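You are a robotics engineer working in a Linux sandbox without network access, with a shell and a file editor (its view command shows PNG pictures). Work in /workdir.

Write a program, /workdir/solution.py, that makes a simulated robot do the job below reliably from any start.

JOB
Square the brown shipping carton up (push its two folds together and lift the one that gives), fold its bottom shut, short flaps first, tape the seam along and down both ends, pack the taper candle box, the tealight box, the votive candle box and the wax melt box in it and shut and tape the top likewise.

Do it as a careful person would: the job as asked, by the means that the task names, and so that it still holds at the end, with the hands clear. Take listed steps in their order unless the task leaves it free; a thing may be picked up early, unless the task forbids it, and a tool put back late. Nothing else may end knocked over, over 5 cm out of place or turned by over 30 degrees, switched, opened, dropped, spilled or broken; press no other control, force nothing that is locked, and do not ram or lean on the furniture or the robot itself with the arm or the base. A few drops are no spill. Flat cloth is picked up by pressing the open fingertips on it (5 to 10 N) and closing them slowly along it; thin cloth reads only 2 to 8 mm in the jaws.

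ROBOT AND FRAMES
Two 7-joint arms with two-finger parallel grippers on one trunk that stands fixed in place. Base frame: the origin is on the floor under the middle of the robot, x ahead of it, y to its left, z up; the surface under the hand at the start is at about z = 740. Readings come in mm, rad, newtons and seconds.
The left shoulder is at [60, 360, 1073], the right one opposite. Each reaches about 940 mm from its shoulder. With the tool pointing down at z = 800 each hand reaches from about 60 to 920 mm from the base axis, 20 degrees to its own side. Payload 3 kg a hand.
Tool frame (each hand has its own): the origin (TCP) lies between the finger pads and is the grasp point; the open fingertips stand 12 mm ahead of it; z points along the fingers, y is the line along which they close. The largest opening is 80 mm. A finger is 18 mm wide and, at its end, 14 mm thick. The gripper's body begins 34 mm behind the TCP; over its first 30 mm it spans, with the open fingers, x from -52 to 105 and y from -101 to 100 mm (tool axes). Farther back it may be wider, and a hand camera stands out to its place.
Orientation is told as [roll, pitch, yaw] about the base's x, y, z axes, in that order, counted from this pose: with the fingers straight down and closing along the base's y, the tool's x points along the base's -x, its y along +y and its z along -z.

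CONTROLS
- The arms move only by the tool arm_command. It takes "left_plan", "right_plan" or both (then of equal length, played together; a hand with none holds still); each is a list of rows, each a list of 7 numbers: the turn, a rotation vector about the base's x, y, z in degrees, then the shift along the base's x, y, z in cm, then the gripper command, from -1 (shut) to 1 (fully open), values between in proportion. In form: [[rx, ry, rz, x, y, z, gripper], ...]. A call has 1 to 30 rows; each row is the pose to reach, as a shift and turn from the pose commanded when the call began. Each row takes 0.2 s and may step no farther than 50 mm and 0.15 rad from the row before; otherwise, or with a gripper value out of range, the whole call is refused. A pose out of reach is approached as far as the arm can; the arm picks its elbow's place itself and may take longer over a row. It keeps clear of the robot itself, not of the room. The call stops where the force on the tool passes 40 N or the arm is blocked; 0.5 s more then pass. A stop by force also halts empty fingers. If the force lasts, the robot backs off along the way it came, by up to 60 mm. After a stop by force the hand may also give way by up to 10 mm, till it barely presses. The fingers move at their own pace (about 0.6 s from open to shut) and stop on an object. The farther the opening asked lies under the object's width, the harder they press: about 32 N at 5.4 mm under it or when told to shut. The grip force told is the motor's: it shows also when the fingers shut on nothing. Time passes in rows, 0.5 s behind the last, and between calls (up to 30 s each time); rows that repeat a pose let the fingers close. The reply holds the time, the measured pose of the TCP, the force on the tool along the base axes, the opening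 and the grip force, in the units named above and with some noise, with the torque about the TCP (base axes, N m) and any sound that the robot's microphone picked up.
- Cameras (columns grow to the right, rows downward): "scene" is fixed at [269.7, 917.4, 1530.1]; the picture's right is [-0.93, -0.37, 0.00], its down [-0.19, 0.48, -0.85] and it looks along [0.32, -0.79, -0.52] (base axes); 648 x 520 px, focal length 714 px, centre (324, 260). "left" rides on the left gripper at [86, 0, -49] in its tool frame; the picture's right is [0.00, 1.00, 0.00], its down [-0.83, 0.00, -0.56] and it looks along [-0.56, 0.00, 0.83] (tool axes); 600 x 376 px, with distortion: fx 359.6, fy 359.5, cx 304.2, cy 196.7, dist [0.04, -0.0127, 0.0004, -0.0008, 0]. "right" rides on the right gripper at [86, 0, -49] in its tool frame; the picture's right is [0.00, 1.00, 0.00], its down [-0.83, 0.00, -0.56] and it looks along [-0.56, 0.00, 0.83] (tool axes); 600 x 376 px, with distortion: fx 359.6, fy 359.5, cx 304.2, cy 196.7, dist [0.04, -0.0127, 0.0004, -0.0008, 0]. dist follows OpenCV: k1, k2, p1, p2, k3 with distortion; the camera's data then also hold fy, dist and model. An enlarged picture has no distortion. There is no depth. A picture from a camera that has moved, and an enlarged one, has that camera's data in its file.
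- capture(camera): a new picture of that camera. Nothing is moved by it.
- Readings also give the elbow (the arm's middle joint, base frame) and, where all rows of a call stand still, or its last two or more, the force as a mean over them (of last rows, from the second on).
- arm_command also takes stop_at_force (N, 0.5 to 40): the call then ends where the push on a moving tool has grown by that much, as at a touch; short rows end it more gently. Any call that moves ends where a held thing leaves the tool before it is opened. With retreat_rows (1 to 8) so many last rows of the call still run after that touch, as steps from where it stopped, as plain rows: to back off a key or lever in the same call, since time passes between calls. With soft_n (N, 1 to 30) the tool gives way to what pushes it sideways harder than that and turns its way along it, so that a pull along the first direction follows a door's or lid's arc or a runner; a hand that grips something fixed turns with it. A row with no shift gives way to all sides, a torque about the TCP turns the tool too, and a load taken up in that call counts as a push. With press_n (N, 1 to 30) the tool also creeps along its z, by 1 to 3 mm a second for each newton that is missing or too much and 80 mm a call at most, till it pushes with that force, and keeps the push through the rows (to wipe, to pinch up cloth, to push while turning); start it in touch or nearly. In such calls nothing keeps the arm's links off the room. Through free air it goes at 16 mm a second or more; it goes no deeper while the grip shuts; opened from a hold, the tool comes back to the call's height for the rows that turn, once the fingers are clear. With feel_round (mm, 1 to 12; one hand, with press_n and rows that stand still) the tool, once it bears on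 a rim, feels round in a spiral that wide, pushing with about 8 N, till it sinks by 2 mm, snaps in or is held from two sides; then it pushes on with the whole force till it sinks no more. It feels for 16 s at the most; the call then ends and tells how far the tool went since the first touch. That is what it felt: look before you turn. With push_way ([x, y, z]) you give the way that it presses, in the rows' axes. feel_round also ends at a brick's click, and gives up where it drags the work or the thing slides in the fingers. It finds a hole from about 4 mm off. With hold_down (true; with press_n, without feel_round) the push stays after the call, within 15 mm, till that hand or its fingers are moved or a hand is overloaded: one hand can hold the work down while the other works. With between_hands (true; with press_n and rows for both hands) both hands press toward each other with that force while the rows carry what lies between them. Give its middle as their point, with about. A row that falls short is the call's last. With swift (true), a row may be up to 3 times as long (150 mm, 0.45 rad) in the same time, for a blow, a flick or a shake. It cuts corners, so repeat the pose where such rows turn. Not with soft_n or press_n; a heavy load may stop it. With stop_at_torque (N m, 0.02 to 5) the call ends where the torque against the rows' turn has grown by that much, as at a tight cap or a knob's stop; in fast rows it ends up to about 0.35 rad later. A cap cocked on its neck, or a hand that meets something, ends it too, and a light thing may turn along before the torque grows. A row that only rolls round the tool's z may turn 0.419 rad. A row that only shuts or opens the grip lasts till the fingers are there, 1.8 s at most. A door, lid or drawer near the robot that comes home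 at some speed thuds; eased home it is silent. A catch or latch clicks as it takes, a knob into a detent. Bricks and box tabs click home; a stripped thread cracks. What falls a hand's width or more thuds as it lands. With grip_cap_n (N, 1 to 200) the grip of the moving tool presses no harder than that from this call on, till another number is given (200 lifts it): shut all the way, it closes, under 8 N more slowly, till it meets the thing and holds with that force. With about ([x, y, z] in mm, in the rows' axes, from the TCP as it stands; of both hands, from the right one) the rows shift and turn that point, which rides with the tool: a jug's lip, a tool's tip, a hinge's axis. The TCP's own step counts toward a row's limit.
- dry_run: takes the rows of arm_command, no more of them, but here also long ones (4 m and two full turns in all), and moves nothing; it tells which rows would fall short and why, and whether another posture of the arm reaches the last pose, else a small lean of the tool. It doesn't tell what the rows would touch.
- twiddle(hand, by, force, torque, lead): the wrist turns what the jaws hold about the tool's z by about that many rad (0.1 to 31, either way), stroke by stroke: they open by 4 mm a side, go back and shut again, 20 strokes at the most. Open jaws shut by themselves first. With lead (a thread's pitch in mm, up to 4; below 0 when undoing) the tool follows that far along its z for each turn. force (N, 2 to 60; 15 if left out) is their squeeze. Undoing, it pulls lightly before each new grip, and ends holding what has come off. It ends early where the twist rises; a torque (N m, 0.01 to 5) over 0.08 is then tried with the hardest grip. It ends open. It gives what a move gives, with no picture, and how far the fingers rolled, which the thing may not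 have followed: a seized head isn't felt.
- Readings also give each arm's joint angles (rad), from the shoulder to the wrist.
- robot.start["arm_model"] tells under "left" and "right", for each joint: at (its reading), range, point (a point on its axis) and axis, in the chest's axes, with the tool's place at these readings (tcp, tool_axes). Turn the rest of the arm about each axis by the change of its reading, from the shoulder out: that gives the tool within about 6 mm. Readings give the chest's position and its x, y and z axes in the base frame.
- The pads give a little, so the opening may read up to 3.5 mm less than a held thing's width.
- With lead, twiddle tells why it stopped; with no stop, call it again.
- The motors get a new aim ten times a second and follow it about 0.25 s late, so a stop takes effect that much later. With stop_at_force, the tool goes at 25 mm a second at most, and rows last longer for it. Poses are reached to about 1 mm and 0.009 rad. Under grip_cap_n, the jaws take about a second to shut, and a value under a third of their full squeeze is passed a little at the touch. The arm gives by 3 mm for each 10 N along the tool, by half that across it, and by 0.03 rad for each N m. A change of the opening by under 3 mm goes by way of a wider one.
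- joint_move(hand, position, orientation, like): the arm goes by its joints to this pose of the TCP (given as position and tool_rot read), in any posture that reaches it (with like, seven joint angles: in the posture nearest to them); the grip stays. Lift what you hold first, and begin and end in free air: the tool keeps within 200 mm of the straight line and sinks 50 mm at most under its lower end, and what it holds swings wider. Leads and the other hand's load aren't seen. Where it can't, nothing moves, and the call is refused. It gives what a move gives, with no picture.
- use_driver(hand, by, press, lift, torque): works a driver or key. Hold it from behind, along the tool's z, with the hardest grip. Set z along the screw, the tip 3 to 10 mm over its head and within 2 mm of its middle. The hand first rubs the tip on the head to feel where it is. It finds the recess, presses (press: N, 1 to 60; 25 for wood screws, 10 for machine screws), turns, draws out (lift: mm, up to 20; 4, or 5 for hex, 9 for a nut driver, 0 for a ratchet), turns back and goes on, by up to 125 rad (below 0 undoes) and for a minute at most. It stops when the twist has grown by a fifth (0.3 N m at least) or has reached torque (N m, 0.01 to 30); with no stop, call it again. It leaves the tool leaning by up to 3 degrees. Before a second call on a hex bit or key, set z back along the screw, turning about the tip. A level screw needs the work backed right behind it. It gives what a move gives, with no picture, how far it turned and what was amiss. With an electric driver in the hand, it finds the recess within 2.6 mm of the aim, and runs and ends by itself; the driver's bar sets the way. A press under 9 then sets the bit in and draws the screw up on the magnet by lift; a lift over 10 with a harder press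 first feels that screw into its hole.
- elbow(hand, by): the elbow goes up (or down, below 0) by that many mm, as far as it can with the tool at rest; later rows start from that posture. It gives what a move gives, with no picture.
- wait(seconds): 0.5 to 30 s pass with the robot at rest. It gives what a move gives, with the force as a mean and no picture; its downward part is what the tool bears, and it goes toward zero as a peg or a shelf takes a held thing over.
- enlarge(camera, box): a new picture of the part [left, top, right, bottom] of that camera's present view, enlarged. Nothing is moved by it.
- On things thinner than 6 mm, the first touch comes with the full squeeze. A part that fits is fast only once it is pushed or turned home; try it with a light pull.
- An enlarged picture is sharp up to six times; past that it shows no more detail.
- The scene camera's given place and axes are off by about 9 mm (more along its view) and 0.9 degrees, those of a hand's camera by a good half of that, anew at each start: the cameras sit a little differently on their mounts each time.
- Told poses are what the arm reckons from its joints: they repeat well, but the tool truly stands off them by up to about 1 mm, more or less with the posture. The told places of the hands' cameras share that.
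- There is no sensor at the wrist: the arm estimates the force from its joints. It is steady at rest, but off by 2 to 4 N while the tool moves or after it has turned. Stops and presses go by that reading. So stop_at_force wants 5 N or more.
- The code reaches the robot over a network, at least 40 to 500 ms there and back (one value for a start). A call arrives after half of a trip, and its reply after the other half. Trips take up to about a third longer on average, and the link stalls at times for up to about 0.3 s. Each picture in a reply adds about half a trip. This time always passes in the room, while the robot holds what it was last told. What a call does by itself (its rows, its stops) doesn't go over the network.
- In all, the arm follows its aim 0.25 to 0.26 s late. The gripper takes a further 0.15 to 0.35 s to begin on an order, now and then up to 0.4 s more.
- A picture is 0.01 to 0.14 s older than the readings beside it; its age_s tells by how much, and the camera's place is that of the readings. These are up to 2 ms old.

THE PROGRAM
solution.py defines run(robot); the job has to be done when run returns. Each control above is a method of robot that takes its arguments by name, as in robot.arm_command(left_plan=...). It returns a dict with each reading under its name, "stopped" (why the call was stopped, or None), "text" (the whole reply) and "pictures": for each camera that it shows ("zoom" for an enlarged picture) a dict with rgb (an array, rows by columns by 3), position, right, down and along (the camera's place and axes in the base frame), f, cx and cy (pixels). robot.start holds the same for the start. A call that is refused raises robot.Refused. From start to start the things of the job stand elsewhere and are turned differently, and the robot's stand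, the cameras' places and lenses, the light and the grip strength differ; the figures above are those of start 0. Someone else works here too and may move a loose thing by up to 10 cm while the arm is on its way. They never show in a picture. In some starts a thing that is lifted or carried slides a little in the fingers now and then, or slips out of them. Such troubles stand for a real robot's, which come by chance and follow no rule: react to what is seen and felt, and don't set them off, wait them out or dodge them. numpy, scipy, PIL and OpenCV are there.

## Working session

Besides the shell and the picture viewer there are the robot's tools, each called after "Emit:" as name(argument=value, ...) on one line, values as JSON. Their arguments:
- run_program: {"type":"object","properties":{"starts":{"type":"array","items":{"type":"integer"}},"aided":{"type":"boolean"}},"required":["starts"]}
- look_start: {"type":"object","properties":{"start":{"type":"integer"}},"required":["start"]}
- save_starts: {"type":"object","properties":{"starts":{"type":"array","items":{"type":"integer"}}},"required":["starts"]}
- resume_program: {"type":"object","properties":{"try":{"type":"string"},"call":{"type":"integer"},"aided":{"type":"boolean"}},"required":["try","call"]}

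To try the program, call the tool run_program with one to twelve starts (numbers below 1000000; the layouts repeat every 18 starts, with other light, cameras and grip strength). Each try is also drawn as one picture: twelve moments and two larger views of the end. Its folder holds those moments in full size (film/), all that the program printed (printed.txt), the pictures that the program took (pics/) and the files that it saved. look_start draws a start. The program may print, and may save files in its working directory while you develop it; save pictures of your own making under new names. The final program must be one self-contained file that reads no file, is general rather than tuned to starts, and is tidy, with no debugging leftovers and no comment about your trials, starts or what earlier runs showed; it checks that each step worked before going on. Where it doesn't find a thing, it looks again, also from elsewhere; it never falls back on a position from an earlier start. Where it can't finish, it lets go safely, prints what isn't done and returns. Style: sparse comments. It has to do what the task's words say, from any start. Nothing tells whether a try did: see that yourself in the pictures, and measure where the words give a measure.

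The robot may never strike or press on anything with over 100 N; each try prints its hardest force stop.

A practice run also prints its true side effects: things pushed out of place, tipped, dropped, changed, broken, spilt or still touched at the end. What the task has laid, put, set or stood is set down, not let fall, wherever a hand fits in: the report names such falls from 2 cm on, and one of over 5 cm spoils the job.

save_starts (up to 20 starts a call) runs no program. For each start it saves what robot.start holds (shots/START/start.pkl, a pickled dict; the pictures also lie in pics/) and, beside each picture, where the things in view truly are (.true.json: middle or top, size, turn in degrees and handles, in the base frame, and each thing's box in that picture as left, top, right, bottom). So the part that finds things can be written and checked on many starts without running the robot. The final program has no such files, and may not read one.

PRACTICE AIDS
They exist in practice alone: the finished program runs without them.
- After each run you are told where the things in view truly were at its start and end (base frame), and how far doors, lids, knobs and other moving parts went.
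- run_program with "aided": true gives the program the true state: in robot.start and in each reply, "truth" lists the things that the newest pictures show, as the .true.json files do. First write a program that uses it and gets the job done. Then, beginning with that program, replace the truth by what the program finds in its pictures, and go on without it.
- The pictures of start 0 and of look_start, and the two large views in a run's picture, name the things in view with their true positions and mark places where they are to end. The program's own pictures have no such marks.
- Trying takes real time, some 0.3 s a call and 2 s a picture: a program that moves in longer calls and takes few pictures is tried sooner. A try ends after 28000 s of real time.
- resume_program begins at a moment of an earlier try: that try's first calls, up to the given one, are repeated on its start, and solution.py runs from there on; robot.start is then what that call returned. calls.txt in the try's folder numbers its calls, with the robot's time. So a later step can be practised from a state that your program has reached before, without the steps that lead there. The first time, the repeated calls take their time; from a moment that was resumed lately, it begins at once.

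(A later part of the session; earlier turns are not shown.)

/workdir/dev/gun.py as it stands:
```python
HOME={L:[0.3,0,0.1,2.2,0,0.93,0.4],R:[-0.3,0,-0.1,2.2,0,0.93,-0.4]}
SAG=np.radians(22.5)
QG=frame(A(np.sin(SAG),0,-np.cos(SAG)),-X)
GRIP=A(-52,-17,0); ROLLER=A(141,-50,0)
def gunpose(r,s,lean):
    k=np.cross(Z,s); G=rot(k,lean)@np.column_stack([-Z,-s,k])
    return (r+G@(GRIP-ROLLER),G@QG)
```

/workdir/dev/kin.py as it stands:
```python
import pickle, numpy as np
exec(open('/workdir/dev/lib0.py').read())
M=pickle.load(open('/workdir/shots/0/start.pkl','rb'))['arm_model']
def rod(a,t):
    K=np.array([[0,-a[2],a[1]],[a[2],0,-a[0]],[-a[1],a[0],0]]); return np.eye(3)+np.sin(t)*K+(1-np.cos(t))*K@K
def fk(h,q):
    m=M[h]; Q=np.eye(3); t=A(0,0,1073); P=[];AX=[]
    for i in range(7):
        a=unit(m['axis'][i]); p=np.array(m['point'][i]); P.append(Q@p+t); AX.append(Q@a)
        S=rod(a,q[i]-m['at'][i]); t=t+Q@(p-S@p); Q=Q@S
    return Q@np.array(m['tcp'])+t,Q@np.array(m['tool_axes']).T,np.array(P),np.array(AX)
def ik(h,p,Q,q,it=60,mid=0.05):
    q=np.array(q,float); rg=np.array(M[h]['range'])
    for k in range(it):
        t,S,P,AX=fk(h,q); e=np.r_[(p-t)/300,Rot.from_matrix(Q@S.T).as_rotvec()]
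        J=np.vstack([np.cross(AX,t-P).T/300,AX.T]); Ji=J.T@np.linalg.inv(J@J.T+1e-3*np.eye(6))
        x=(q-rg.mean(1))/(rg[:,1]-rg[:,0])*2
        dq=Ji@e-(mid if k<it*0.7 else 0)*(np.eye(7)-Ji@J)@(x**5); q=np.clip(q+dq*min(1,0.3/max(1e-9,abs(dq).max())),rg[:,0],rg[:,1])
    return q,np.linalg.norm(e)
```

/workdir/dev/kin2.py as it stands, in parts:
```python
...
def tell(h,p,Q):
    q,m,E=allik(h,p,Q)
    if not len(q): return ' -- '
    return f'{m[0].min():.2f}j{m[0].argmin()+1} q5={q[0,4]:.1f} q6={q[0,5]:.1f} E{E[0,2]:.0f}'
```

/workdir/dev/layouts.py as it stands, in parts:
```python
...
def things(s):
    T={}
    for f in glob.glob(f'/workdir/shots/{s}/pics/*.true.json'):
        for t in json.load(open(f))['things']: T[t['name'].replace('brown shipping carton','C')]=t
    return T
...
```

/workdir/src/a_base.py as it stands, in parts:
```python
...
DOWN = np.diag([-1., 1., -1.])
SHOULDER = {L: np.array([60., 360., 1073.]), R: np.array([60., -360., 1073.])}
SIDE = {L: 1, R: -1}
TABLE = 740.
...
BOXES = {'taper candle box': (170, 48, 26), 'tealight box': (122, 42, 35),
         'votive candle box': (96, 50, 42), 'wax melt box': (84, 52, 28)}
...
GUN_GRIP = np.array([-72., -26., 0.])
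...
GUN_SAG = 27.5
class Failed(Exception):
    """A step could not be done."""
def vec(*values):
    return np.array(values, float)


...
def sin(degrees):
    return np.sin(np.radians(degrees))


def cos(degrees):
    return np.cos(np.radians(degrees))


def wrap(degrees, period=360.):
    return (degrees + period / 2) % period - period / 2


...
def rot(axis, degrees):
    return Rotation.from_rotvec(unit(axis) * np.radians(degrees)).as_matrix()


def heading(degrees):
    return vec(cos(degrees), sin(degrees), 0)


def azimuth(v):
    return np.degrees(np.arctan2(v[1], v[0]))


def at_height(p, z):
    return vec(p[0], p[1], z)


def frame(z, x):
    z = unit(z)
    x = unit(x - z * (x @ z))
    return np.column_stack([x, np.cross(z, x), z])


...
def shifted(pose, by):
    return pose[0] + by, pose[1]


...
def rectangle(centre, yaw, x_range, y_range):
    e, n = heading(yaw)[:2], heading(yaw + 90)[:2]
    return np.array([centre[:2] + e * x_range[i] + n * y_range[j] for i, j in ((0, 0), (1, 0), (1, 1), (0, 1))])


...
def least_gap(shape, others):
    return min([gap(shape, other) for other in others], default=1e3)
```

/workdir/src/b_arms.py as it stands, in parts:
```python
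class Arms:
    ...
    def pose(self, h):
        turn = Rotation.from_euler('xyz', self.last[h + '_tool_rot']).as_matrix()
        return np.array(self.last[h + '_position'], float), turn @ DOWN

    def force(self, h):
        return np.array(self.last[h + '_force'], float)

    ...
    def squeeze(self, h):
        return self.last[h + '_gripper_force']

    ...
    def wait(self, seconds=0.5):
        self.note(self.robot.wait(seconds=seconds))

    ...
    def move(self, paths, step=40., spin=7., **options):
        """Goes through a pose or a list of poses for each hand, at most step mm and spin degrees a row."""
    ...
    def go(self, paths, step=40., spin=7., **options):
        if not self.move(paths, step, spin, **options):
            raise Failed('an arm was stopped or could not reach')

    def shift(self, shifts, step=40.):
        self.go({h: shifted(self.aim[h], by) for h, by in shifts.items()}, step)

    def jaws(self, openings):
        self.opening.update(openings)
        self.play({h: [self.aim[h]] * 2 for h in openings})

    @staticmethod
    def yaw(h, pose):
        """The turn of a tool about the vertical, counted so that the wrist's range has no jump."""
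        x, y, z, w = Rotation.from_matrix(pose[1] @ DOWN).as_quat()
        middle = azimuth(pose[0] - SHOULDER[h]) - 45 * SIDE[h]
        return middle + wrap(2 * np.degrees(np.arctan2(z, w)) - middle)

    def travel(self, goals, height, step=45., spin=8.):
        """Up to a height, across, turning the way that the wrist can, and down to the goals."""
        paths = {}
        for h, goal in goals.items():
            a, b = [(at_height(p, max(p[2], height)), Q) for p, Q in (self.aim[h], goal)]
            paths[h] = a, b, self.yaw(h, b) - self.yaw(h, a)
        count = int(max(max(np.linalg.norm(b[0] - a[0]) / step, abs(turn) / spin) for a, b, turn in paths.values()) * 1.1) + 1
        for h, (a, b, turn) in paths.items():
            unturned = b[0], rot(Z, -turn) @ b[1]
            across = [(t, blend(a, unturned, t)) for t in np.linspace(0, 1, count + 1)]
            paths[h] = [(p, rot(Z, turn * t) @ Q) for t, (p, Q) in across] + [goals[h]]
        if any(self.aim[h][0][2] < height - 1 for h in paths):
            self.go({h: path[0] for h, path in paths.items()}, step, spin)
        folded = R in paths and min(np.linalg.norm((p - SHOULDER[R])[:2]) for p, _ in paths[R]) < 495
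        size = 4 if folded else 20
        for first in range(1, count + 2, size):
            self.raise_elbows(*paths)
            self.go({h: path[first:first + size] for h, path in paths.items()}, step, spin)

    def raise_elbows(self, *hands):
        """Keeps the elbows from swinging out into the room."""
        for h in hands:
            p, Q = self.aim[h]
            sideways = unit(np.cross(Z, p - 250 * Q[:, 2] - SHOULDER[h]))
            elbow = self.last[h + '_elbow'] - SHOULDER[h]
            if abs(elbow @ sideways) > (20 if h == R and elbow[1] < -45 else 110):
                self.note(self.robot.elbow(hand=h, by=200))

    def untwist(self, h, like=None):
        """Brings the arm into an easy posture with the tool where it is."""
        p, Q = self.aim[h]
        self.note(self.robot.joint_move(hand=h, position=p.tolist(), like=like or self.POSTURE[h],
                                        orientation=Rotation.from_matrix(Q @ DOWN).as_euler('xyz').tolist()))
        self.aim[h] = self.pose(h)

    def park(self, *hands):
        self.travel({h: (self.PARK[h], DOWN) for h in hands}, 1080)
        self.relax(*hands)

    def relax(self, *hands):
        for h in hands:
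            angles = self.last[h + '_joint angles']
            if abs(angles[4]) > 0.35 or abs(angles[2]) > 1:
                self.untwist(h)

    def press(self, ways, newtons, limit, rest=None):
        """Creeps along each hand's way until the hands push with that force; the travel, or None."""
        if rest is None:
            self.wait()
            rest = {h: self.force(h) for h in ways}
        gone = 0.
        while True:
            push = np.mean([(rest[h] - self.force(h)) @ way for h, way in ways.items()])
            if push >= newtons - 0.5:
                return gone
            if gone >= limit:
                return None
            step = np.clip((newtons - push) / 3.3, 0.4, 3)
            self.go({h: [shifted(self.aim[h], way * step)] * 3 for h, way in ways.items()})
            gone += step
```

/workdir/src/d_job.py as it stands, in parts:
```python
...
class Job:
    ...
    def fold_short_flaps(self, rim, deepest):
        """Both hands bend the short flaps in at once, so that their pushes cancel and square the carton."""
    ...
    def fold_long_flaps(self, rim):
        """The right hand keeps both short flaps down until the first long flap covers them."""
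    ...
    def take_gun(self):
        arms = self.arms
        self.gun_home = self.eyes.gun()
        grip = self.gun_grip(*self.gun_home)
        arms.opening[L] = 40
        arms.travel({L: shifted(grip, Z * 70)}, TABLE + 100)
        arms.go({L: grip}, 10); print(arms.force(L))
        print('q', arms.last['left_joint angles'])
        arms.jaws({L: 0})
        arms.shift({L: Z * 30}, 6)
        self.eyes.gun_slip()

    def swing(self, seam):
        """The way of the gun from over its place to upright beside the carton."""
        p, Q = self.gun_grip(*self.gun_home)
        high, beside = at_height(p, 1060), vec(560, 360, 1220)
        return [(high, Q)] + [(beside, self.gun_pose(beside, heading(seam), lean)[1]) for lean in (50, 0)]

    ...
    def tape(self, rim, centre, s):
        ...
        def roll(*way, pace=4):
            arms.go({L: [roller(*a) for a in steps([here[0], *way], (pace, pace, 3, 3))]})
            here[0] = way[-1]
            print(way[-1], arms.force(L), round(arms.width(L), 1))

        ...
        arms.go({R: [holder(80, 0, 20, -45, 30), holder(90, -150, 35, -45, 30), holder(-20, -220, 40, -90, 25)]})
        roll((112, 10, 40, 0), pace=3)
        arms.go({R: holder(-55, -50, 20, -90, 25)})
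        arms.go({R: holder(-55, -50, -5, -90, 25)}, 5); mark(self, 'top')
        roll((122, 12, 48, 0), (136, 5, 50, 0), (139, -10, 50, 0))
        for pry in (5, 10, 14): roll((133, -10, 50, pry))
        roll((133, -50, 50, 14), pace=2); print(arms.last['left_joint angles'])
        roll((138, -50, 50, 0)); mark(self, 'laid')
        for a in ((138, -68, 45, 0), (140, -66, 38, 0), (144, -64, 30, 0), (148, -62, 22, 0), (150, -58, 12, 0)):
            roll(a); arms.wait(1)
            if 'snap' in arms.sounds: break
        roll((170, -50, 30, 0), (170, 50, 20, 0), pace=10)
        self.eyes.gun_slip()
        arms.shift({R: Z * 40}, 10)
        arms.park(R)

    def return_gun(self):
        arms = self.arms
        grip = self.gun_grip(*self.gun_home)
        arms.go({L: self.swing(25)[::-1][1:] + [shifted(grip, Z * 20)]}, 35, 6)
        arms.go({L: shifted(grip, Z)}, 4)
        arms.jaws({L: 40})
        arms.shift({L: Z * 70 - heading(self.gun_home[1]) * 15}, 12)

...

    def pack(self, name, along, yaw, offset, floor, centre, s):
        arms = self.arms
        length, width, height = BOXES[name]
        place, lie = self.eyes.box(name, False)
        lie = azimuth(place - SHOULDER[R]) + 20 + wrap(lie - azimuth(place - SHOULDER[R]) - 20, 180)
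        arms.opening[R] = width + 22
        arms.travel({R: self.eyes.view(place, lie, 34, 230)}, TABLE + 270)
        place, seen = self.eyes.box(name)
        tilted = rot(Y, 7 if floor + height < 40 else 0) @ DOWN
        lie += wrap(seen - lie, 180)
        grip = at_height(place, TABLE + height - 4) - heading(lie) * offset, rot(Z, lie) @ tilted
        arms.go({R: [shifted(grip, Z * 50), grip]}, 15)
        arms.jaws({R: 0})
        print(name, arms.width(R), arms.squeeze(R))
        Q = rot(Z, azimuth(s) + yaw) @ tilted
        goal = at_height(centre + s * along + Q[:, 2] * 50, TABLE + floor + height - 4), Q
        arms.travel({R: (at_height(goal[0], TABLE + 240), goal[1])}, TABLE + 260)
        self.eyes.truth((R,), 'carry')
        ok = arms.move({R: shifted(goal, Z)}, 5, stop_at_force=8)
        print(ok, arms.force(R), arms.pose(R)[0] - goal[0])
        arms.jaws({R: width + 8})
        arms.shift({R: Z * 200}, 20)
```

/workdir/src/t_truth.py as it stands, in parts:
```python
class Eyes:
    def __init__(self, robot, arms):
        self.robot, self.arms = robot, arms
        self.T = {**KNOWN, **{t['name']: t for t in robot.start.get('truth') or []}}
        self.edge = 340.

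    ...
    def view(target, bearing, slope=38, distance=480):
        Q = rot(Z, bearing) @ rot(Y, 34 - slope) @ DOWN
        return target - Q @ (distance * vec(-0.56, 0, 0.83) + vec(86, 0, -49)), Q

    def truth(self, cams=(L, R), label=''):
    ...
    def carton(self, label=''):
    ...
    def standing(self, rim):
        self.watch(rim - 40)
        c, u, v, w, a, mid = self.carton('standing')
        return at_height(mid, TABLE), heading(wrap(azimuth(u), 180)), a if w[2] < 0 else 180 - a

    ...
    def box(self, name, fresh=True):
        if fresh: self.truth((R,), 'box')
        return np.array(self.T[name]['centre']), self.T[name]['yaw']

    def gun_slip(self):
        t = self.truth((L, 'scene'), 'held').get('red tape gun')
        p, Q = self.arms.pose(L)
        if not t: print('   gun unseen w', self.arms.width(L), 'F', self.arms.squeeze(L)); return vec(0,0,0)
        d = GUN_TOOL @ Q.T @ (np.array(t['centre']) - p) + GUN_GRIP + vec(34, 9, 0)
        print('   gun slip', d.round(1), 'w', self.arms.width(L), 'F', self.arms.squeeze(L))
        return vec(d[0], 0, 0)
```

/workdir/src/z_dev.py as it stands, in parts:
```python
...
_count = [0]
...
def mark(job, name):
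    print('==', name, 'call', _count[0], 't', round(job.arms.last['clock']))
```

Emit:
resume_program(try="048_start4", call=260, aided=true)

```text
start 4: the program crashed; ended at 526 s after 31 calls; force stops 0; side effects: none; picture: runs/050_start4/film.png
truly, at the start (base frame, mm): brown shipping carton middle [530.0, 105.0, 742.0], turned -90.0 degrees; taper candle box middle [564.0, -319.0, 753.0], turned 118.0 degrees; brown shipping carton inside top [485.0, 105.0, 828.0], turned -90.0 degrees; tealight box middle [818.0, -17.0, 757.0], turned 93.0 degrees; votive candle box middle [725.0, -66.0, 761.0], turned -173.0 degrees; wax melt box middle [702.0, -293.0, 754.0], turned 58.0 degrees; brown shipping carton left wall middle [530.0, 140.0, 749.0], turned to 2.0 degrees (shut 90.0, open 0.0); brown shipping carton left bottom flap middle [440.0, 140.0, 749.0], turned to 0.0 degrees (shut 90.0, open 0.0); brown shipping carton front bottom flap middle [436.0, 105.0, 742.0], turned to 0.0 degrees (shut 90.0, open 0.0); brown shipping carton left top flap middle [620.0, 140.0, 749.0], turned to 0.0 degrees (shut 90.0, open 0.0); brown shipping carton front top flap middle [624.0, 105.0, 742.0], turned to 0.0 degrees (shut 90.0, open 0.0); brown shipping carton back wall middle [530.0, -65.0, 752.0], turned to 178.0 degrees (shut 90.0, open 0.0); brown shipping carton back bottom flap middle [436.0, -65.0, 752.0], turned to 0.0 degrees (shut 90.0, open 0.0); red tape gun middle [754.0, 271.0, 769.0], turned -80.0 degrees; brown shipping carton back top flap middle [624.0, -65.0, 752.0], turned to 0.0 degrees (shut 90.0, open 0.0); brown shipping carton right top flap middle [620.0, -100.0, 745.0], turned to -0.0 degrees (shut 90.0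, open 0.0)
truly, at the end (base frame, mm): brown shipping carton middle [455.0, 110.0, 792.0], turned 20.0 degrees; taper candle box middle [511.0, 33.0, 760.0], turned -113.0 degrees; tealight box middle [818.0, -17.0, 757.0], turned 93.0 degrees; votive candle box middle [725.0, -66.0, 761.0], turned -173.0 degrees; wax melt box middle [702.0, -293.0, 754.0], turned 58.0 degrees; brown shipping carton right top flap middle [600.0, 70.0, 882.0], turned to -0.0 degrees (shut 90.0, open 0.0); brown shipping carton back top flap middle [515.0, -53.0, 886.0], turned to -0.5 degrees (shut 90.0, open 0.0); carton leaflet middle [1019.0, 20.0, 873.0], turned -90.0 degrees; brown shipping carton right wall middle [600.0, 70.0, 792.0], turned to 89.4 degrees (shut 90.0, open 0.0); brown shipping carton back wall middle [515.0, -53.0, 792.0], turned to 90.6 degrees (shut 90.0, open 0.0); brown shipping carton right bottom flap middle [559.0, 55.0, 745.0], turned to 89.8 degrees (shut 90.0, open 0.0); brown shipping carton front top flap middle [455.0, 110.0, 886.0], turned to 0.5 degrees (shut 90.0, open 0.0); red tape gun middle [755.0, 266.0, 769.0], turned -81.0 degrees; brown shipping carton back bottom flap middle [500.0, -12.0, 742.0], turned to 90.0 degrees (shut 90.0, open 0.0); brown shipping carton left top flap middle [370.0, -12.0, 882.0], turned to 0.0 degrees (shut 90.0, open 0.0)
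truly, parts that move: brown shipping carton left wall turns from 90 (shut) to 0 (open) degrees: 2 at the start, 2 to 89.4 on the way, 89.4 at the end; brown shipping carton left bottom flap turns from 90 (shut) to 0 (open) degrees: 0 at the start, 0 to 89.8 on the way, 89.8 at the end; brown shipping carton front bottom flap turns from 90 (shut) to 0 (open) degrees: 0 at the start, 0 to 90.1 on the way, 90.1 at the end; brown shipping carton left top flap turns from 90 (shut) to 0 (open) degrees: 0 at the start, 0 to 0 on the way, 0 at the end; brown shipping carton front top flap turns from 90 (shut) to 0 (open) degrees: 0 at the start, 0 to 0.5 on the way, 0.5 at the end; brown shipping carton back wall turns from 90 (shut) to 0 (open) degrees: 178 at the start, 90.6 to 178 on the way, 90.6 at the end; brown shipping carton back bottom flap turns from 90 (shut) to 0 (open) degrees: 0 at the start, 0 to 90 on the way, 90 at the end; brown shipping carton back top flap turns from 90 (shut) to 0 (open) degrees: 0 at the start, -0.5 to 0.9 on the way, -0.5 at the end
   C [485.  29. 792.] u19 a89 wz1.00 kb90 fb90 lb90 rb90
taper candle box 47.4 22.1
True [-0.4 -1.7  0. ] [0.2 0.4 1.1]
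== taper candle box call 285 t 516
   C [485.  29. 792.] u20 a89 wz1.00 kb90 fb90 lb90 rb90
[('tape', [26.0, -5.0, 20.0], -133)]
   !! 291 right SHORT: row 7 (row 7: the arm is stretched; short by 9.0 mm and 0.035 rad)
Traceback (most recent call last):
  File "solution.py", line 758, in run
    j.pack(*a,c,s); mark(j,a[0]); c,s,_=j.eyes.standing(101); print([(n[:4],np.round(rot(Z,-azimuth(s))@(np.array(t['centre'])-c)).tolist(),round(t['yaw']-azimuth(s))) for n,t in j.eyes.T.items() if n==a[0]]); j.arms.park(L)
    ~~~~~~^^^^^^^^
  File "solution.py", line 719, in pack
    arms.travel({R: self.eyes.view(place, lie, 34, 230)}, TABLE + 270)
    ~~~~~~~~~~~^^^^^^^^^^^^^^^^^^^^^^^^^^^^^^^^^^^^^^^^^^^^^^^^^^^^^^^
  File "solution.py", line 237, in travel
    self.go({h: path[first:first + size] for h, path in paths.items()}, step, spin)
    ~~~~~~~^^^^^^^^^^^^^^^^^^^^^^^^^^^^^^^^^^^^^^^^^^^^^^^^^^^^^^^^^^^^^^^^^^^^^^^^
  File "solution.py", line 204, in go
    raise Failed('an arm was stopped or could not reach')
<run_path>.Failed: an arm was stopped or could not reach
```

```bash
cd /workdir; python3 - <<'E'
import sys; sys.path.insert(0,'dev'); from layouts import *
exec(open('src/a_base.py').read())
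for s in range(18):
    T=things(s); out=f'{s:2d} '
    R_={n:rectangle(np.array(t['centre']),t['yaw'],(-t['size'][0]/2,t['size'][0]/2),(-t['size'][1]/2,t['size'][1]/2)) for n,t in T.items() if n in BOXES}
    for n in BOXES:
        if n not in T: out+=f'| {n[:3]} ?'; continue
        c=np.array(T[n]['centre']); d=c-SHOULDER[R]; w=BOXES[n][1]/2
        g=least_gap(rectangle(c,T[n]['yaw'],(-11,11),(-w-25,w+25)),[r for m,r in R_.items() if m!=n])
        out+=f'| {c[0]:.0f},{c[1]:.0f} d{np.hypot(*d[:2]):.0f} y{wrap(T[n]["yaw"],180):.0f} g{min(g,99):.0f} '
    print(out,[(n[:8],t['centre'][:2]) for n,t in T.items() if n not in BOXES and n[0]!='C' and 'centre' in t])
E
```

```text
 0 | 551,-375 d491 y33 g96 | 852,-373 d792 y40 g59 | 796,-227 d748 y64 g77 | 710,-389 d651 y-67 g33  []
 1 | 392,-411 d336 y33 g75 | 688,-181 d653 y64 g89 | 737,-352 d677 y-71 g99 | 526,-518 d492 y88 g99  [('red tape', [684.0, 223.0])]
 2 | 435,-343 d375 y-67 g76 | 583,-304 d526 y87 g81 | 837,-135 d809 y45 g99 | 704,-440 d649 y-43 g99  []
 3 | 600,-254 d550 y5 g84 | 705,-76 d705 y-89 g44 | 773,-277 d718 y40 g48 | 841,-57 d838 y52 g69  []
 4 | 564,-319 d506 y-62 g43 | 818,-17 d832 y-87 g5 | 725,-66 d727 y7 g62 | 702,-293 d645 y58 g75  [('red tape', [754.0, 271.0])]
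 5 | 550,-336 d491 y5 g99 | 883,-181 d842 y-19 g65 | 755,-278 d700 y14 g29 | 761,-384 d701 y8 g27  [('red tape', [854.0, 271.0])]
 6 | 548,-289 d493 y14 g72 | 738,-104 d725 y-51 g77 | 769,-256 d717 y79 g77 | 524,-452 d473 y88 g99  [('red tape', [683.0, 258.0])]
 7 | 408,-386 d349 y-39 g99 | 810,-28 d820 y76 g99 | 646,-272 d593 y14 g99 | 820,-380 d760 y-7 g99  [('red tape', [767.0, 278.0]), ('carton l', [982.0, 67.0])]
 8 | 462,-467 d416 y-57 g99 | 813,-171 d776 y-36 g99 | 635,-348 d575 y-5 g99 | 822,-453 d768 y48 g99  [('red tape', [770.0, 138.0])]
 9 | 416,-375 d356 y-24 g30 | 773,-202 d730 y42 g78 | 443,-263 d395 y17 g44 | 724,-349 d664 y1 g39  [('red tape', [771.0, 255.0])]
10 | 544,-382 d484 y-44 g84 | 792,-183 d753 y-46 g60 | 824,-326 d765 y-21 g33 | 617,-507 d576 y15 g5  [('red tape', [754.0, 171.0])]
11 | 574,-413 d517 y12 g96 | 901,-147 d868 y48 g99 | 819,-364 d759 y9 g87 | 744,-523 d703 y-63 g94  [('red tape', [871.0, 165.0])]
12 | 591,-30 d625 y26 g99 | 769,-303 d711 y2 g24 | 535,-224 d494 y67 g99 | 824,-206 d779 y64 g53  [('red tape', [754.0, 271.0])]
13 | 682,-387 d623 y71 g83 | 867,-99 d848 y54 g82 | 907,-242 d855 y7 g53 | 516,-333 d457 y-21 g99  [('red tape', [854.0, 221.0])]
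14 | 506,-334 d447 y57 g58 | 885,-47 d882 y-78 g99 | 652,-313 d594 y19 g40 | 739,-420 d682 y85 g74  []
15 | 547,-219 d507 y85 g99 | 726,-78 d723 y-58 g99 | 752,-270 d698 y-16 g44 | 757,-395 d698 y-13 g42  [('red tape', [725.0, 325.0])]
16 | 578,-400 d520 y-30 g99 | 852,4 d872 y-33 g99 | 852,-287 d795 y-69 g90 | 784,-430 d727 y-23 g55  []
17 | 559,-371 d499 y42 g66 | 749,-267 d695 y-42 g79 | 710,-456 d657 y6 g93 | 428,-285 d376 y88 g84  [('red tape', [771.0, 241.0])]
```

```bash
cd /workdir; cat > dev/k3.py <<'E'
exec(open('/workdir/dev/kin2.py').read())
exec(open('/workdir/src/a_base.py').read())
import sys; sys.path.insert(0,'/workdir/dev'); from layouts import things
GUN_TOOL = frame(vec(sin(GUN_SAG), 0, -cos(GUN_SAG)), X)
E
python3 - <<'E'
exec(open('dev/k3.py').read())
print(np.round(fk(R,np.array([0,0,0,0.0,0,0,0]))[2]), fk(R,np.zeros(7))[0].round())
for q4 in (0.1,0.3,0.47,0.6,0.8,1.0):
    P=fk(R,np.array([0,0,0,q4,0,0,0]))[2]; print(q4,np.linalg.norm(P[5]-P[1]).round())
for z in (770,830,900,1000):
  row=[]
  for t in (0,7,15,25):
    lo,hi=700,1000
    while hi-lo>4:
        d=(lo+hi)/2
        q,e=ik(R,vec(60+d,-360,z),rot(Y,-t)@DOWN,[0,1,0,1,0,1,0],80,0)
        if e<.002: lo=d
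        else: hi=d
    row.append(round(lo))
  print(z,row)
for s in range(18):
    T=things(s)
    if 'red tape gun' in T:
        t=T['red tape gun']; G=rot(Z,t['yaw']); p=np.array(t['centre'])+G@(vec(34,9,0)+GUN_GRIP)
        print(s,p.round(),t['yaw'],tell(L,p,G@GUN_TOOL),'|',tell(L,p+70*Z,G@GUN_TOOL))
E
python3 dev/layouts.py
```

```text
[[  60. -360. 1073.]
 [  60. -360. 1073.]
 [  60. -360. 1389.]
 [ 142. -360. 1389.]
 [  60. -360. 1773.]
 [  60. -360. 1773.]
 [ -28. -360. 1880.]] [ -28. -360. 1980.]
0.1 707.0
0.3 717.0
0.47 719.0
0.6 718.0
0.8 709.0
1.0 694.0
770 [801, 824, 845, 869]
830 [805, 829, 855, 880]
900 [805, 831, 857, 885]
1000 [794, 822, 850, 883]
1 [663. 259. 769.] -84.0 1.05j2 q5=0.9 q6=0.6 E1266 | 1.08j4 q5=1.2 q6=0.9 E1288
4 [731. 305. 769.] -80.0 0.91j2 q5=0.7 q6=0.7 E1230 | 1.00j7 q5=1.0 q6=0.9 E1259
5 [831. 305. 769.] -80.0 0.54j7 q5=0.2 q6=0.8 E1129 | 0.61j4 q5=0.4 q6=0.9 E1180
6 [657. 291. 769.] -76.0 1.06j2 q5=1.1 q6=0.6 E1271 | 1.03j4 q5=1.3 q6=1.0 E1279
7 [756. 318. 769.] -99.0 0.78j2 q5=0.6 q6=1.0 E1191 | 0.89j4 q5=0.3 q6=1.0 E1227
8 [746. 172. 769.] -79.0 0.83j7 q5=1.0 q6=0.7 E1206 | 0.84j2 q5=1.3 q6=1.0 E1224
9 [749. 290. 769.] -82.0 0.86j2 q5=0.7 q6=0.7 E1215 | 0.96j7 q5=0.9 q6=0.9 E1248
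10 [731. 205. 769.] -80.0 0.89j2 q5=0.9 q6=0.7 E1223 | 0.92j2 q5=1.2 q6=1.0 E1242
11 [839. 191. 769.] -63.0 0.51j7 q5=1.2 q6=0.8 E1123 | 0.50j7 q5=1.3 q6=1.0 E1157
12 [731. 305. 769.] -80.0 0.91j2 q5=0.7 q6=0.7 E1230 | 1.00j7 q5=1.0 q6=0.9 E1259
13 [831. 255. 769.] -80.0 0.54j4 q5=0.4 q6=0.8 E1134 | 0.60j4 q5=0.5 q6=0.9 E1180
15 [699. 357. 769.] -75.0 0.99j2 q5=0.8 q6=0.6 E1251 | 1.06j2 q5=1.1 q6=0.9 E1276
17 [742. 270. 769.] -69.0 0.88j7 q5=1.1 q6=0.7 E1223 | 0.87j7 q5=1.3 q6=0.9 E1243
```

View /workdir/v/m.png

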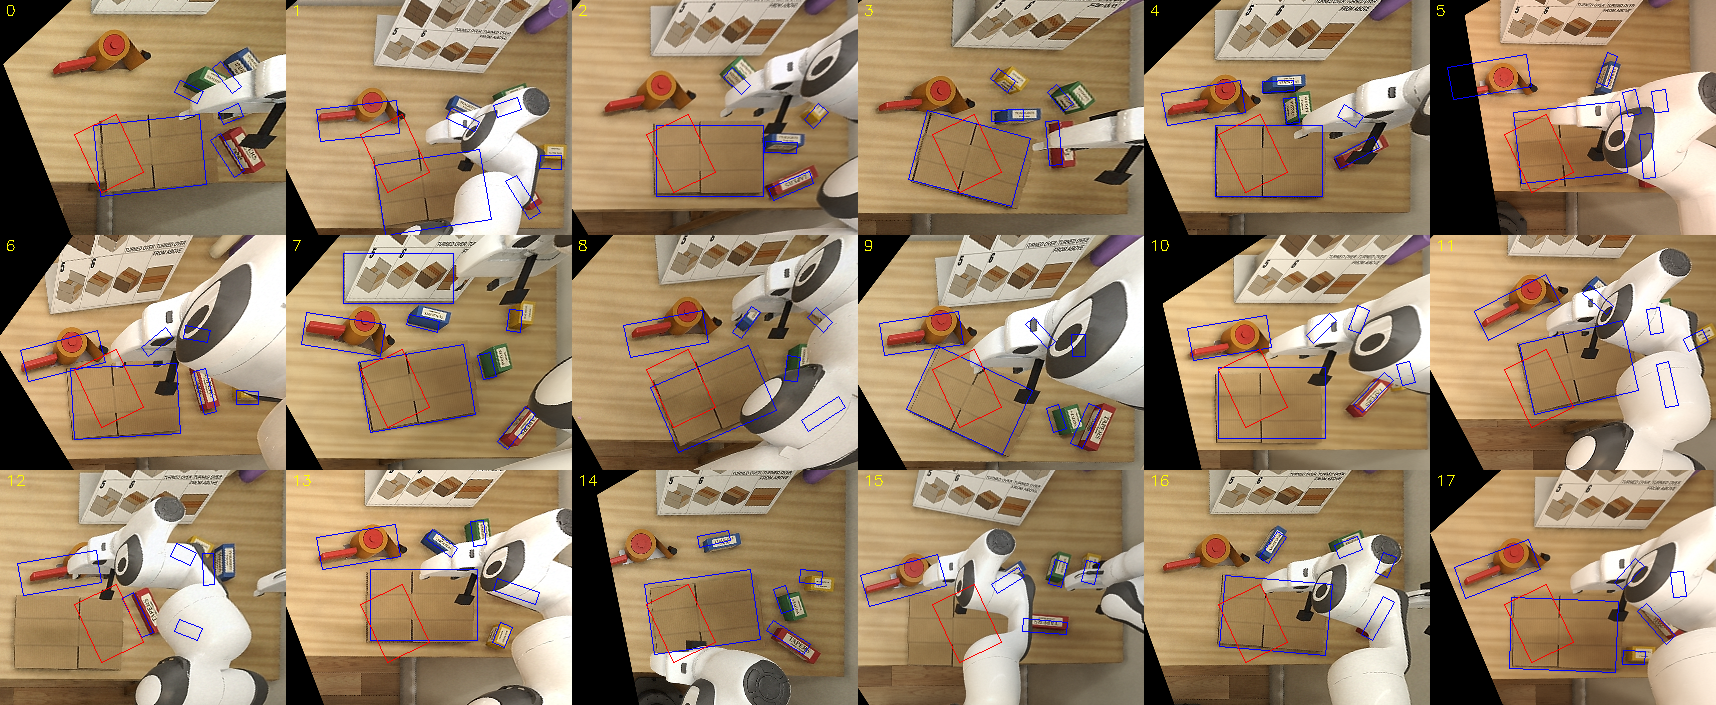

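```bash
cd /workdir; python3 - <<'E'
s=open('src/a_base.py').read()
s+='''

def stretch(h, pose):
    """How far the wrist would be beyond the arm's easy reach."""
    p, Q = pose
    d = Q.T @ (SHOULDER[h] - p) + 207 * Z
    return np.hypot(np.hypot(d[0], d[1]) - 88, d[2]) - 706


def clearance(points, centre, yaw, size):
    """Distances of points from a block that stands on the table."""
    local = np.abs((points - at_height(centre, TABLE + size[2] / 2)) @ rot(Z, yaw)) - np.array(size) / 2
    return np.linalg.norm(np.maximum(local, 0), axis=-1) + np.minimum(local.max(-1), 0)
'''
open('src/a_base.py','w').write(s)
s=open('src/d_job.py').read()
a=s.index("    def pack(self")
s=s[:a]+'''    @staticmethod
    def box_grip(place, lie, top, offset=0., skew=0., pitch=0., roll=0.):
        """The pose that holds a box; the camera is behind, looking along the heading lie."""
        return (at_height(place, TABLE + top - 11) - heading(lie) * offset,
                rot(Z, lie + skew) @ rot(X, roll) @ rot(Y, pitch) @ DOWN)

    def hand_room(self, pose, opening, blocks):
        """The least room between the right hand and the table, the wall, the blocks and the end of its reach."""
        fingers = [(x, y, 12) for x in (-9, 9) for y in (opening / 2, opening / 2 + 14)]
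        body = [(x, y, z) for x in (-24, 24) for y in (60, 104) for z in (-30, -95)]
        rest = [(-56, 20, -41), (109, 20, -35), (-60, 30, -200), (60, 30, -200), (0, 65, -200)]
        half = np.array(fingers + body + rest)
        points = pose[0] + np.r_[half, half * (1, -1, 1)] @ pose[1].T
        return min(points[:, 2].min() - TABLE + 2, points[:, 1].min() - self.eyes.wall, 3 - stretch(R, pose),
                   *[clearance(points, *block).min() for block in blocks])

    def blocks(self, but, carton):
        return [(*self.eyes.box(name, False), size) for name, size in BOXES.items() if name != but and name not in self.packed] \\
            + [(carton[0], azimuth(carton[1]), (255, 185, 195))]

    def pick(self, grip, opening):
        arms = self.arms
        arms.opening[R] = opening
        arms.travel({R: shifted(grip, Z * 45)}, TABLE + 215)
        arms.go({R: grip}, 5, stop_at_force=12)
        arms.jaws({R: 0})
        print('picked', arms.width(R), arms.squeeze(R))

    def fetch(self, name, carton):
        """Brings a box that can't be gripped squarely to a free spot."""
        arms = self.arms
        place, lie = self.eyes.box(name, False)
        size, blocks = BOXES[name], self.blocks(name, carton)
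        ways = itertools.product((0, 180), (0, -25, 25), (0, -14, 14, -27, 27), (0, -15, 15, -30, 30, 45), (0, -7, 7, -14, 14))
        for flip, *way in sorted(ways, key=lambda w: np.abs(w) @ (0, 0.2, 1, 0.5, 2)):
            grip = shifted(self.box_grip(place, lie + flip, size[2], *way), Z * abs(way[3]) / 3)
            opening = min(80, size[1] + 18 + abs(way[1]) * 0.7)
            underside = grip[0] + vec((-52, 0, -45), (105, 0, -39)) @ grip[1].T
            if (self.hand_room(grip, opening, blocks) >= 3 and clearance(underside, place, lie, size).min() > 2
                    and arms.wrist_room(R, grip) > 15):
                break
        else:
            raise Failed(f'the {name} is out of reach')
        print('fetch', flip, way)
        self.pick(grip, opening)

        def cost(p):
            room = min(clearance(at_height(p, TABLE + 20), *block) - (50 if block[2][2] > 100 else 0) for block in blocks)
            return 5 * max(0, 100 - room) + np.linalg.norm(p[:2] - (620, -280))
        spot = min((vec(x, y, grip[0][2] + 2) for x in range(540, 760, 20) for y in range(-400, -100, 20)), key=cost)
        level = self.box_grip(spot, 0 if way[2] < 0 else 120, size[2], way[0], pitch=way[2])
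        arms.travel({R: shifted(level, Z * 25)}, TABLE + 130)
        arms.move({R: shifted(level, -Z * 3)}, 3, stop_at_force=6)
        arms.jaws({R: opening})
        arms.shift({R: Z * 60})

    def pack(self, name, along, yaw, offset, floor, centre, s):
        arms = self.arms
        length, width, height = BOXES[name]
        pitch = 7 if floor + height < 40 else 0
        for _ in range(3):
            place, lie = self.eyes.box(name, False)
            arms.travel({R: self.eyes.view(place, azimuth(place - SHOULDER[R]) + 30, 38, 300)}, TABLE + 230)
            place, lie = self.eyes.box(name); print(place, lie)
            grips = [self.box_grip(place, lie + flip, height + 2, offset, pitch=pitch) for flip in (0, 180)]
            grips = [g for g in grips if self.hand_room(g, width + 18, self.blocks(name, (centre, s))) >= 3 and arms.wrist_room(R, g) > 15]
            if grips:
                break
            self.fetch(name, (centre, s))
        self.pick(max(grips, key=lambda g: arms.wrist_room(R, g)), width + 18)
        Q = rot(Z, azimuth(s) + yaw) @ rot(Y, pitch) @ DOWN
        goal = at_height(centre + s * along + Q[:, 2] * 50, TABLE + max(28, floor + height - 9)), Q
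        arms.travel({R: (at_height(goal[0], TABLE + 240), goal[1])}, TABLE + 260)
        self.eyes.truth((R,), 'carry')
        ok = arms.move({R: shifted(goal, Z)}, 5, stop_at_force=8)
        print(ok, arms.force(R), arms.pose(R)[0] - goal[0])
        arms.jaws({R: width + 8})
        arms.shift({R: Z * 200}, 20)
        self.packed.append(name)
'''
open('src/d_job.py','w').write(s)
s=open('src/b_arms.py').read()
s=s.replace('''    def travel(self''','''    def wrist_room(self, h, pose):
        """Roughly how many degrees the last joint has left."""
        return 164 - abs(self.yaw(h, pose) - azimuth(pose[0] - SHOULDER[h]) + 45 * SIDE[h])

    def travel(self''')
open('src/b_arms.py','w').write(s)
E
sed -i 's/self.edge = 340./self.edge, self.wall = 340., -510./' src/t_truth.py
cat > /tmp/m2.py <<'E'
def run(robot):
    _count[0]=285
    j=Job(robot); j.eyes.mid=vec(486,29,0); j.eyes.edge=340; j.packed=['taper candle box']
    c,s=vec(485,29,740),heading(19.6)
    for a in (('tealight box',30,47,0,33),('votive candle box',-33,133,32,7),('wax melt box',-33,133,28,49)):
        j.pack(*a,c,s); mark(j,a[0]); c,s,_=j.eyes.standing(101); print([(n[:4],np.round(rot(Z,-azimuth(s))@(np.array(t['centre'])-c)).tolist(),round(t['yaw']-azimuth(s))) for n,t in j.eyes.T.items() if n==a[0]]); j.arms.park(L)
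    mark(j,'packed')
    j.fold_short_flaps(101.5,{L:108,R:102}); mark(j,'short'); j.fold_long_flaps(101.5); mark(j,'long')
    c,s,_=j.eyes.standing(101.5); j.take_gun(); mark(j,'gun')
    j.arms.go({L:j.swing(azimuth(s))},35,6); mark(j,'swing')
E
LAY=4 ./mk < /tmp/m2.py
```

```text
(no output)
```

Emit:
resume_program(try="050_start4", call=285, aided=true)

```text
start 4: the program crashed; ended at 682 s after 80 calls; force stops 1, the hardest at 40 N; side effects: none; picture: runs/051_start4/film.png
truly, at the start (base frame, mm): brown shipping carton middle [530.0, 105.0, 742.0], turned -90.0 degrees; taper candle box middle [564.0, -319.0, 753.0], turned 118.0 degrees; brown shipping carton inside top [485.0, 105.0, 828.0], turned -90.0 degrees; tealight box middle [818.0, -17.0, 757.0], turned 93.0 degrees; votive candle box middle [725.0, -66.0, 761.0], turned -173.0 degrees; wax melt box middle [702.0, -293.0, 754.0], turned 58.0 degrees; brown shipping carton left wall middle [530.0, 140.0, 749.0], turned to 2.0 degrees (shut 90.0, open 0.0); brown shipping carton left bottom flap middle [440.0, 140.0, 749.0], turned to 0.0 degrees (shut 90.0, open 0.0); brown shipping carton front bottom flap middle [436.0, 105.0, 742.0], turned to 0.0 degrees (shut 90.0, open 0.0); brown shipping carton left top flap middle [620.0, 140.0, 749.0], turned to 0.0 degrees (shut 90.0, open 0.0); brown shipping carton front top flap middle [624.0, 105.0, 742.0], turned to 0.0 degrees (shut 90.0, open 0.0); brown shipping carton back wall middle [530.0, -65.0, 752.0], turned to 178.0 degrees (shut 90.0, open 0.0); brown shipping carton back bottom flap middle [436.0, -65.0, 752.0], turned to 0.0 degrees (shut 90.0, open 0.0); red tape gun middle [754.0, 271.0,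 769.0], turned -80.0 degrees; brown shipping carton back top flap middle [624.0, -65.0, 752.0], turned to 0.0 degrees (shut 90.0, open 0.0); brown shipping carton right top flap middle [620.0, -100.0, 745.0], turned to -0.0 degrees (shut 90.0, open 0.0)
truly, at the end (base frame, mm): brown shipping carton middle [457.0, 106.0, 792.0], turned 20.0 degrees; taper candle box middle [512.0, 29.0, 760.0], turned -113.0 degrees; tealight box middle [515.0, 36.0, 791.0], turned 66.0 degrees; votive candle box middle [425.0, 29.0, 768.0], turned -27.0 degrees; wax melt box middle [428.0, 26.0, 803.0], turned 153.0 degrees; brown shipping carton front top flap middle [457.0, 105.0, 886.0], turned to 0.5 degrees (shut 90.0, open 0.0); brown shipping carton back top flap middle [517.0, -58.0, 886.0], turned to -1.5 degrees (shut 90.0, open 0.0); brown shipping carton left top flap middle [406.0, -5.0, 863.0], turned to 56.8 degrees (shut 90.0, open 0.0); brown shipping carton right top flap middle [566.0, 52.0, 861.0], turned to 59.7 degrees (shut 90.0, open 0.0); brown shipping carton left wall middle [372.0, -17.0, 792.0], turned to 89.4 degrees (shut 90.0, open 0.0); brown shipping carton right wall middle [601.0, 65.0, 792.0], turned to 89.4 degrees (shut 90.0, open 0.0); brown shipping carton back wall middle [517.0, -57.0, 792.0], turned to 90.6 degrees (shut 90.0, open 0.0); brown shipping carton left bottom flap middle [413.0, -2.0, 745.0], turned to 89.7 degrees (shut 90.0, open 0.0); brown shipping carton right bottom flap middle [561.0, 50.0, 745.0], turned to 89.7 degrees (shut 90.0, open 0.0); brown shipping carton back bottom flap middle [502.0, -17.0, 742.0], turned to 90.0 degrees (shut 90.0, open 0.0); brown shipping carton front bottom flap middle [471.0, 65.0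, 742.0], turned to 90.0 degrees (shut 90.0, open 0.0)
truly, parts that move: brown shipping carton left wall turns from 90 (shut) to 0 (open) degrees: 2 at the start, 2 to 89.4 on the way, 89.4 at the end; brown shipping carton left bottom flap turns from 90 (shut) to 0 (open) degrees: 0 at the start, 0 to 89.8 on the way, 89.7 at the end; brown shipping carton front bottom flap turns from 90 (shut) to 0 (open) degrees: 0 at the start, 0 to 90.1 on the way, 90 at the end; brown shipping carton left top flap turns from 90 (shut) to 0 (open) degrees: 0 at the start, 0 to 103.9 on the way, 56.8 at the end; brown shipping carton front top flap turns from 90 (shut) to 0 (open) degrees: 0 at the start, 0 to 0.5 on the way, 0.5 at the end; brown shipping carton back wall turns from 90 (shut) to 0 (open) degrees: 178 at the start, 90.6 to 178 on the way, 90.6 at the end; brown shipping carton back bottom flap turns from 90 (shut) to 0 (open) degrees: 0 at the start, 0 to 90 on the way, 90 at the end; brown shipping carton back top flap turns from 90 (shut) to 0 (open) degrees: 0 at the start, -2.4 to 0.9 on the way, -1.5 at the end
[818. -17. 757.] 93.0
fetch 0 [0, -27, -15, -7]
picked 42.5 22.0
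[ 579. -240.  757.] 3.0
picked 41.4 21.8
True [-0.2  0.2 -0.8] [-1.  -0.2  0.6]
== tealight box call 310 t 566
   C [484.  27. 792.] u20 a89 wz1.00 kb90 fb90 lb90 rb90
[('teal', [31.0, 1.0, 51.0], 47)]
[725. -66. 761.] -173.0
picked 49.2 21.5
True [-0.4  0.  -1.2] [-0.7 -0.1  1. ]
== votive candle box call 328 t 606
   C [485.  25. 792.] u20 a89 wz1.00 kb90 fb90 lb90 rb90
[('voti', [-56.0, 25.0, 28.0], -47)]
[ 702. -293.  754.] 58.0
picked 51.1 21.5
True [-1.8  2.1  0.6] [-0.2  0.3  1. ]
== wax melt box call 346 t 643
   C [487.  23. 792.] u19 a89 wz1.00 kb90 fb90 lb90 rb90
[('wax ', [-54.0, 22.0, 63.0], 134)]
== packed call 352 t 654
   C [487.  23. 792.] u19 a89 wz1.00 kb90 fb90 lb90 rb90
== short call 363 t 678
   !! 365 stopped in row 4 (right hand): the force on the tool passed its limit at 40 N (the readings are from after the stop) (hand on the other arm); the comm
Traceback (most recent call last):
  File "solution.py", line 834, in run
    j.fold_short_flaps(101.5,{L:108,R:102}); mark(j,'short'); j.fold_long_flaps(101.5); mark(j,'long')
                                                              ~~~~~~~~~~~~~~~~~^^^^^^^
  File "solution.py", line 568, in fold_long_flaps
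    centre, s, _ = self.eyes.standing(rim)
                   ~~~~~~~~~~~~~~~~~~^^^^^
  File "solution.py", line 350, in standing
    self.watch(rim - 40)
    ~~~~~~~~~~^^^^^^^^^^
  File "solution.py", line 322, in watch
    self.arms.travel({L: self.view(t, -35), R: self.view(t, 145)}, 1080)
    ~~~~~~~~~~~~~~~~^^^^^^^^^^^^^^^^^^^^^^^^^^^^^^^^^^^^^^^^^^^^^^^^^^^^
  File "solution.py", line 254, in travel
    self.go({h: path[first:first + size] for h, path in paths.items()}, step, spin)
    ~~~~~~~^^^^^^^^^^^^^^^^^^^^^^^^^^^^^^^^^^^^^^^^^^^^^^^^^^^^^^^^^^^^^^^^^^^^^^^^
  File "solution.py", line 217, in go
    raise Failed('an arm was stopped or could not reach')
<run_path>.Failed: an arm was stopped or could not reach
```

```bash
cd /workdir; python3 - <<'E'
s=open('src/b_arms.py').read()
s=s.replace('''        if any(self.aim[h][0][2] < height - 1''','''        if L in paths:
            paths[L][:-1] = self.detour(paths[L][:-1], paths[R][:-1] if R in paths else [self.aim[R]])
        if any(self.aim[h][0][2] < height - 1''')
s=s.replace('''    def raise_elbows''','''    @staticmethod
    def detour(left, right):
        """Bends the left hand's way outward where it would come near the right hand."""
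        points, others = np.array([p for p, _ in left]), np.array([p for p, _ in right])
        for bulge in range(0, 330, 30):
            bent = points + np.outer(sin(np.linspace(0, 180, len(left))), Y * bulge)
            apart = np.linalg.norm((bent - others)[:, :2], axis=1)
            if apart.min() >= min(320, apart[0], apart[-1]) and apart[len(left) // 3:-len(left) // 3].min(initial=320) >= 320:
                break
        return [(p, Q) for p, (_, Q) in zip(bent, left)]

    def raise_elbows''')
open('src/b_arms.py','w').write(s)
s=open('src/d_job.py').read()
a=s.index("        for a in ((138, -68, 45, 0)"); b=s.index("        self.eyes.gun_slip()\n        arms.shift({R: Z * 40}")
s=s[:a]+'''        arms.sounds.clear()
        for a in ((150, -52, 48, 0), (160, -50, 40, 0), (168, -50, 30, 0), (170, -40, 28, 0), (170, -25, 25, 0), (170, -10, 22, 0), (170, 10, 20, 0), (170, 30, 20, 0)):
            roll(a); arms.wait(1)
            if 'snap' in arms.sounds: break
        roll((175, 50, 20, 0), pace=10)
'''+s[b:]
open('src/d_job.py','w').write(s)
E
cat > /tmp/m2.py <<'E'
def run(robot):
    _count[0]=363
    j=Job(robot); j.eyes.mid=vec(486,29,0); j.eyes.edge=340; j.packed=list(BOXES)
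    j.fold_long_flaps(101.5); mark(j,'long')
    c,s,_=j.eyes.standing(101.5); j.arms.park(R); j.take_gun(); mark(j,'gun')
    j.arms.go({L:j.swing(azimuth(s))},35,6); mark(j,'swing')
    j.tape(101.5,c,s); mark(j,'taped'); j.return_gun(); mark(j,'back'); j.eyes.standing(101.5); j.arms.park(L,R)
E
LAY=4 ./mk < /tmp/m2.py
```

```text
(no output)
```

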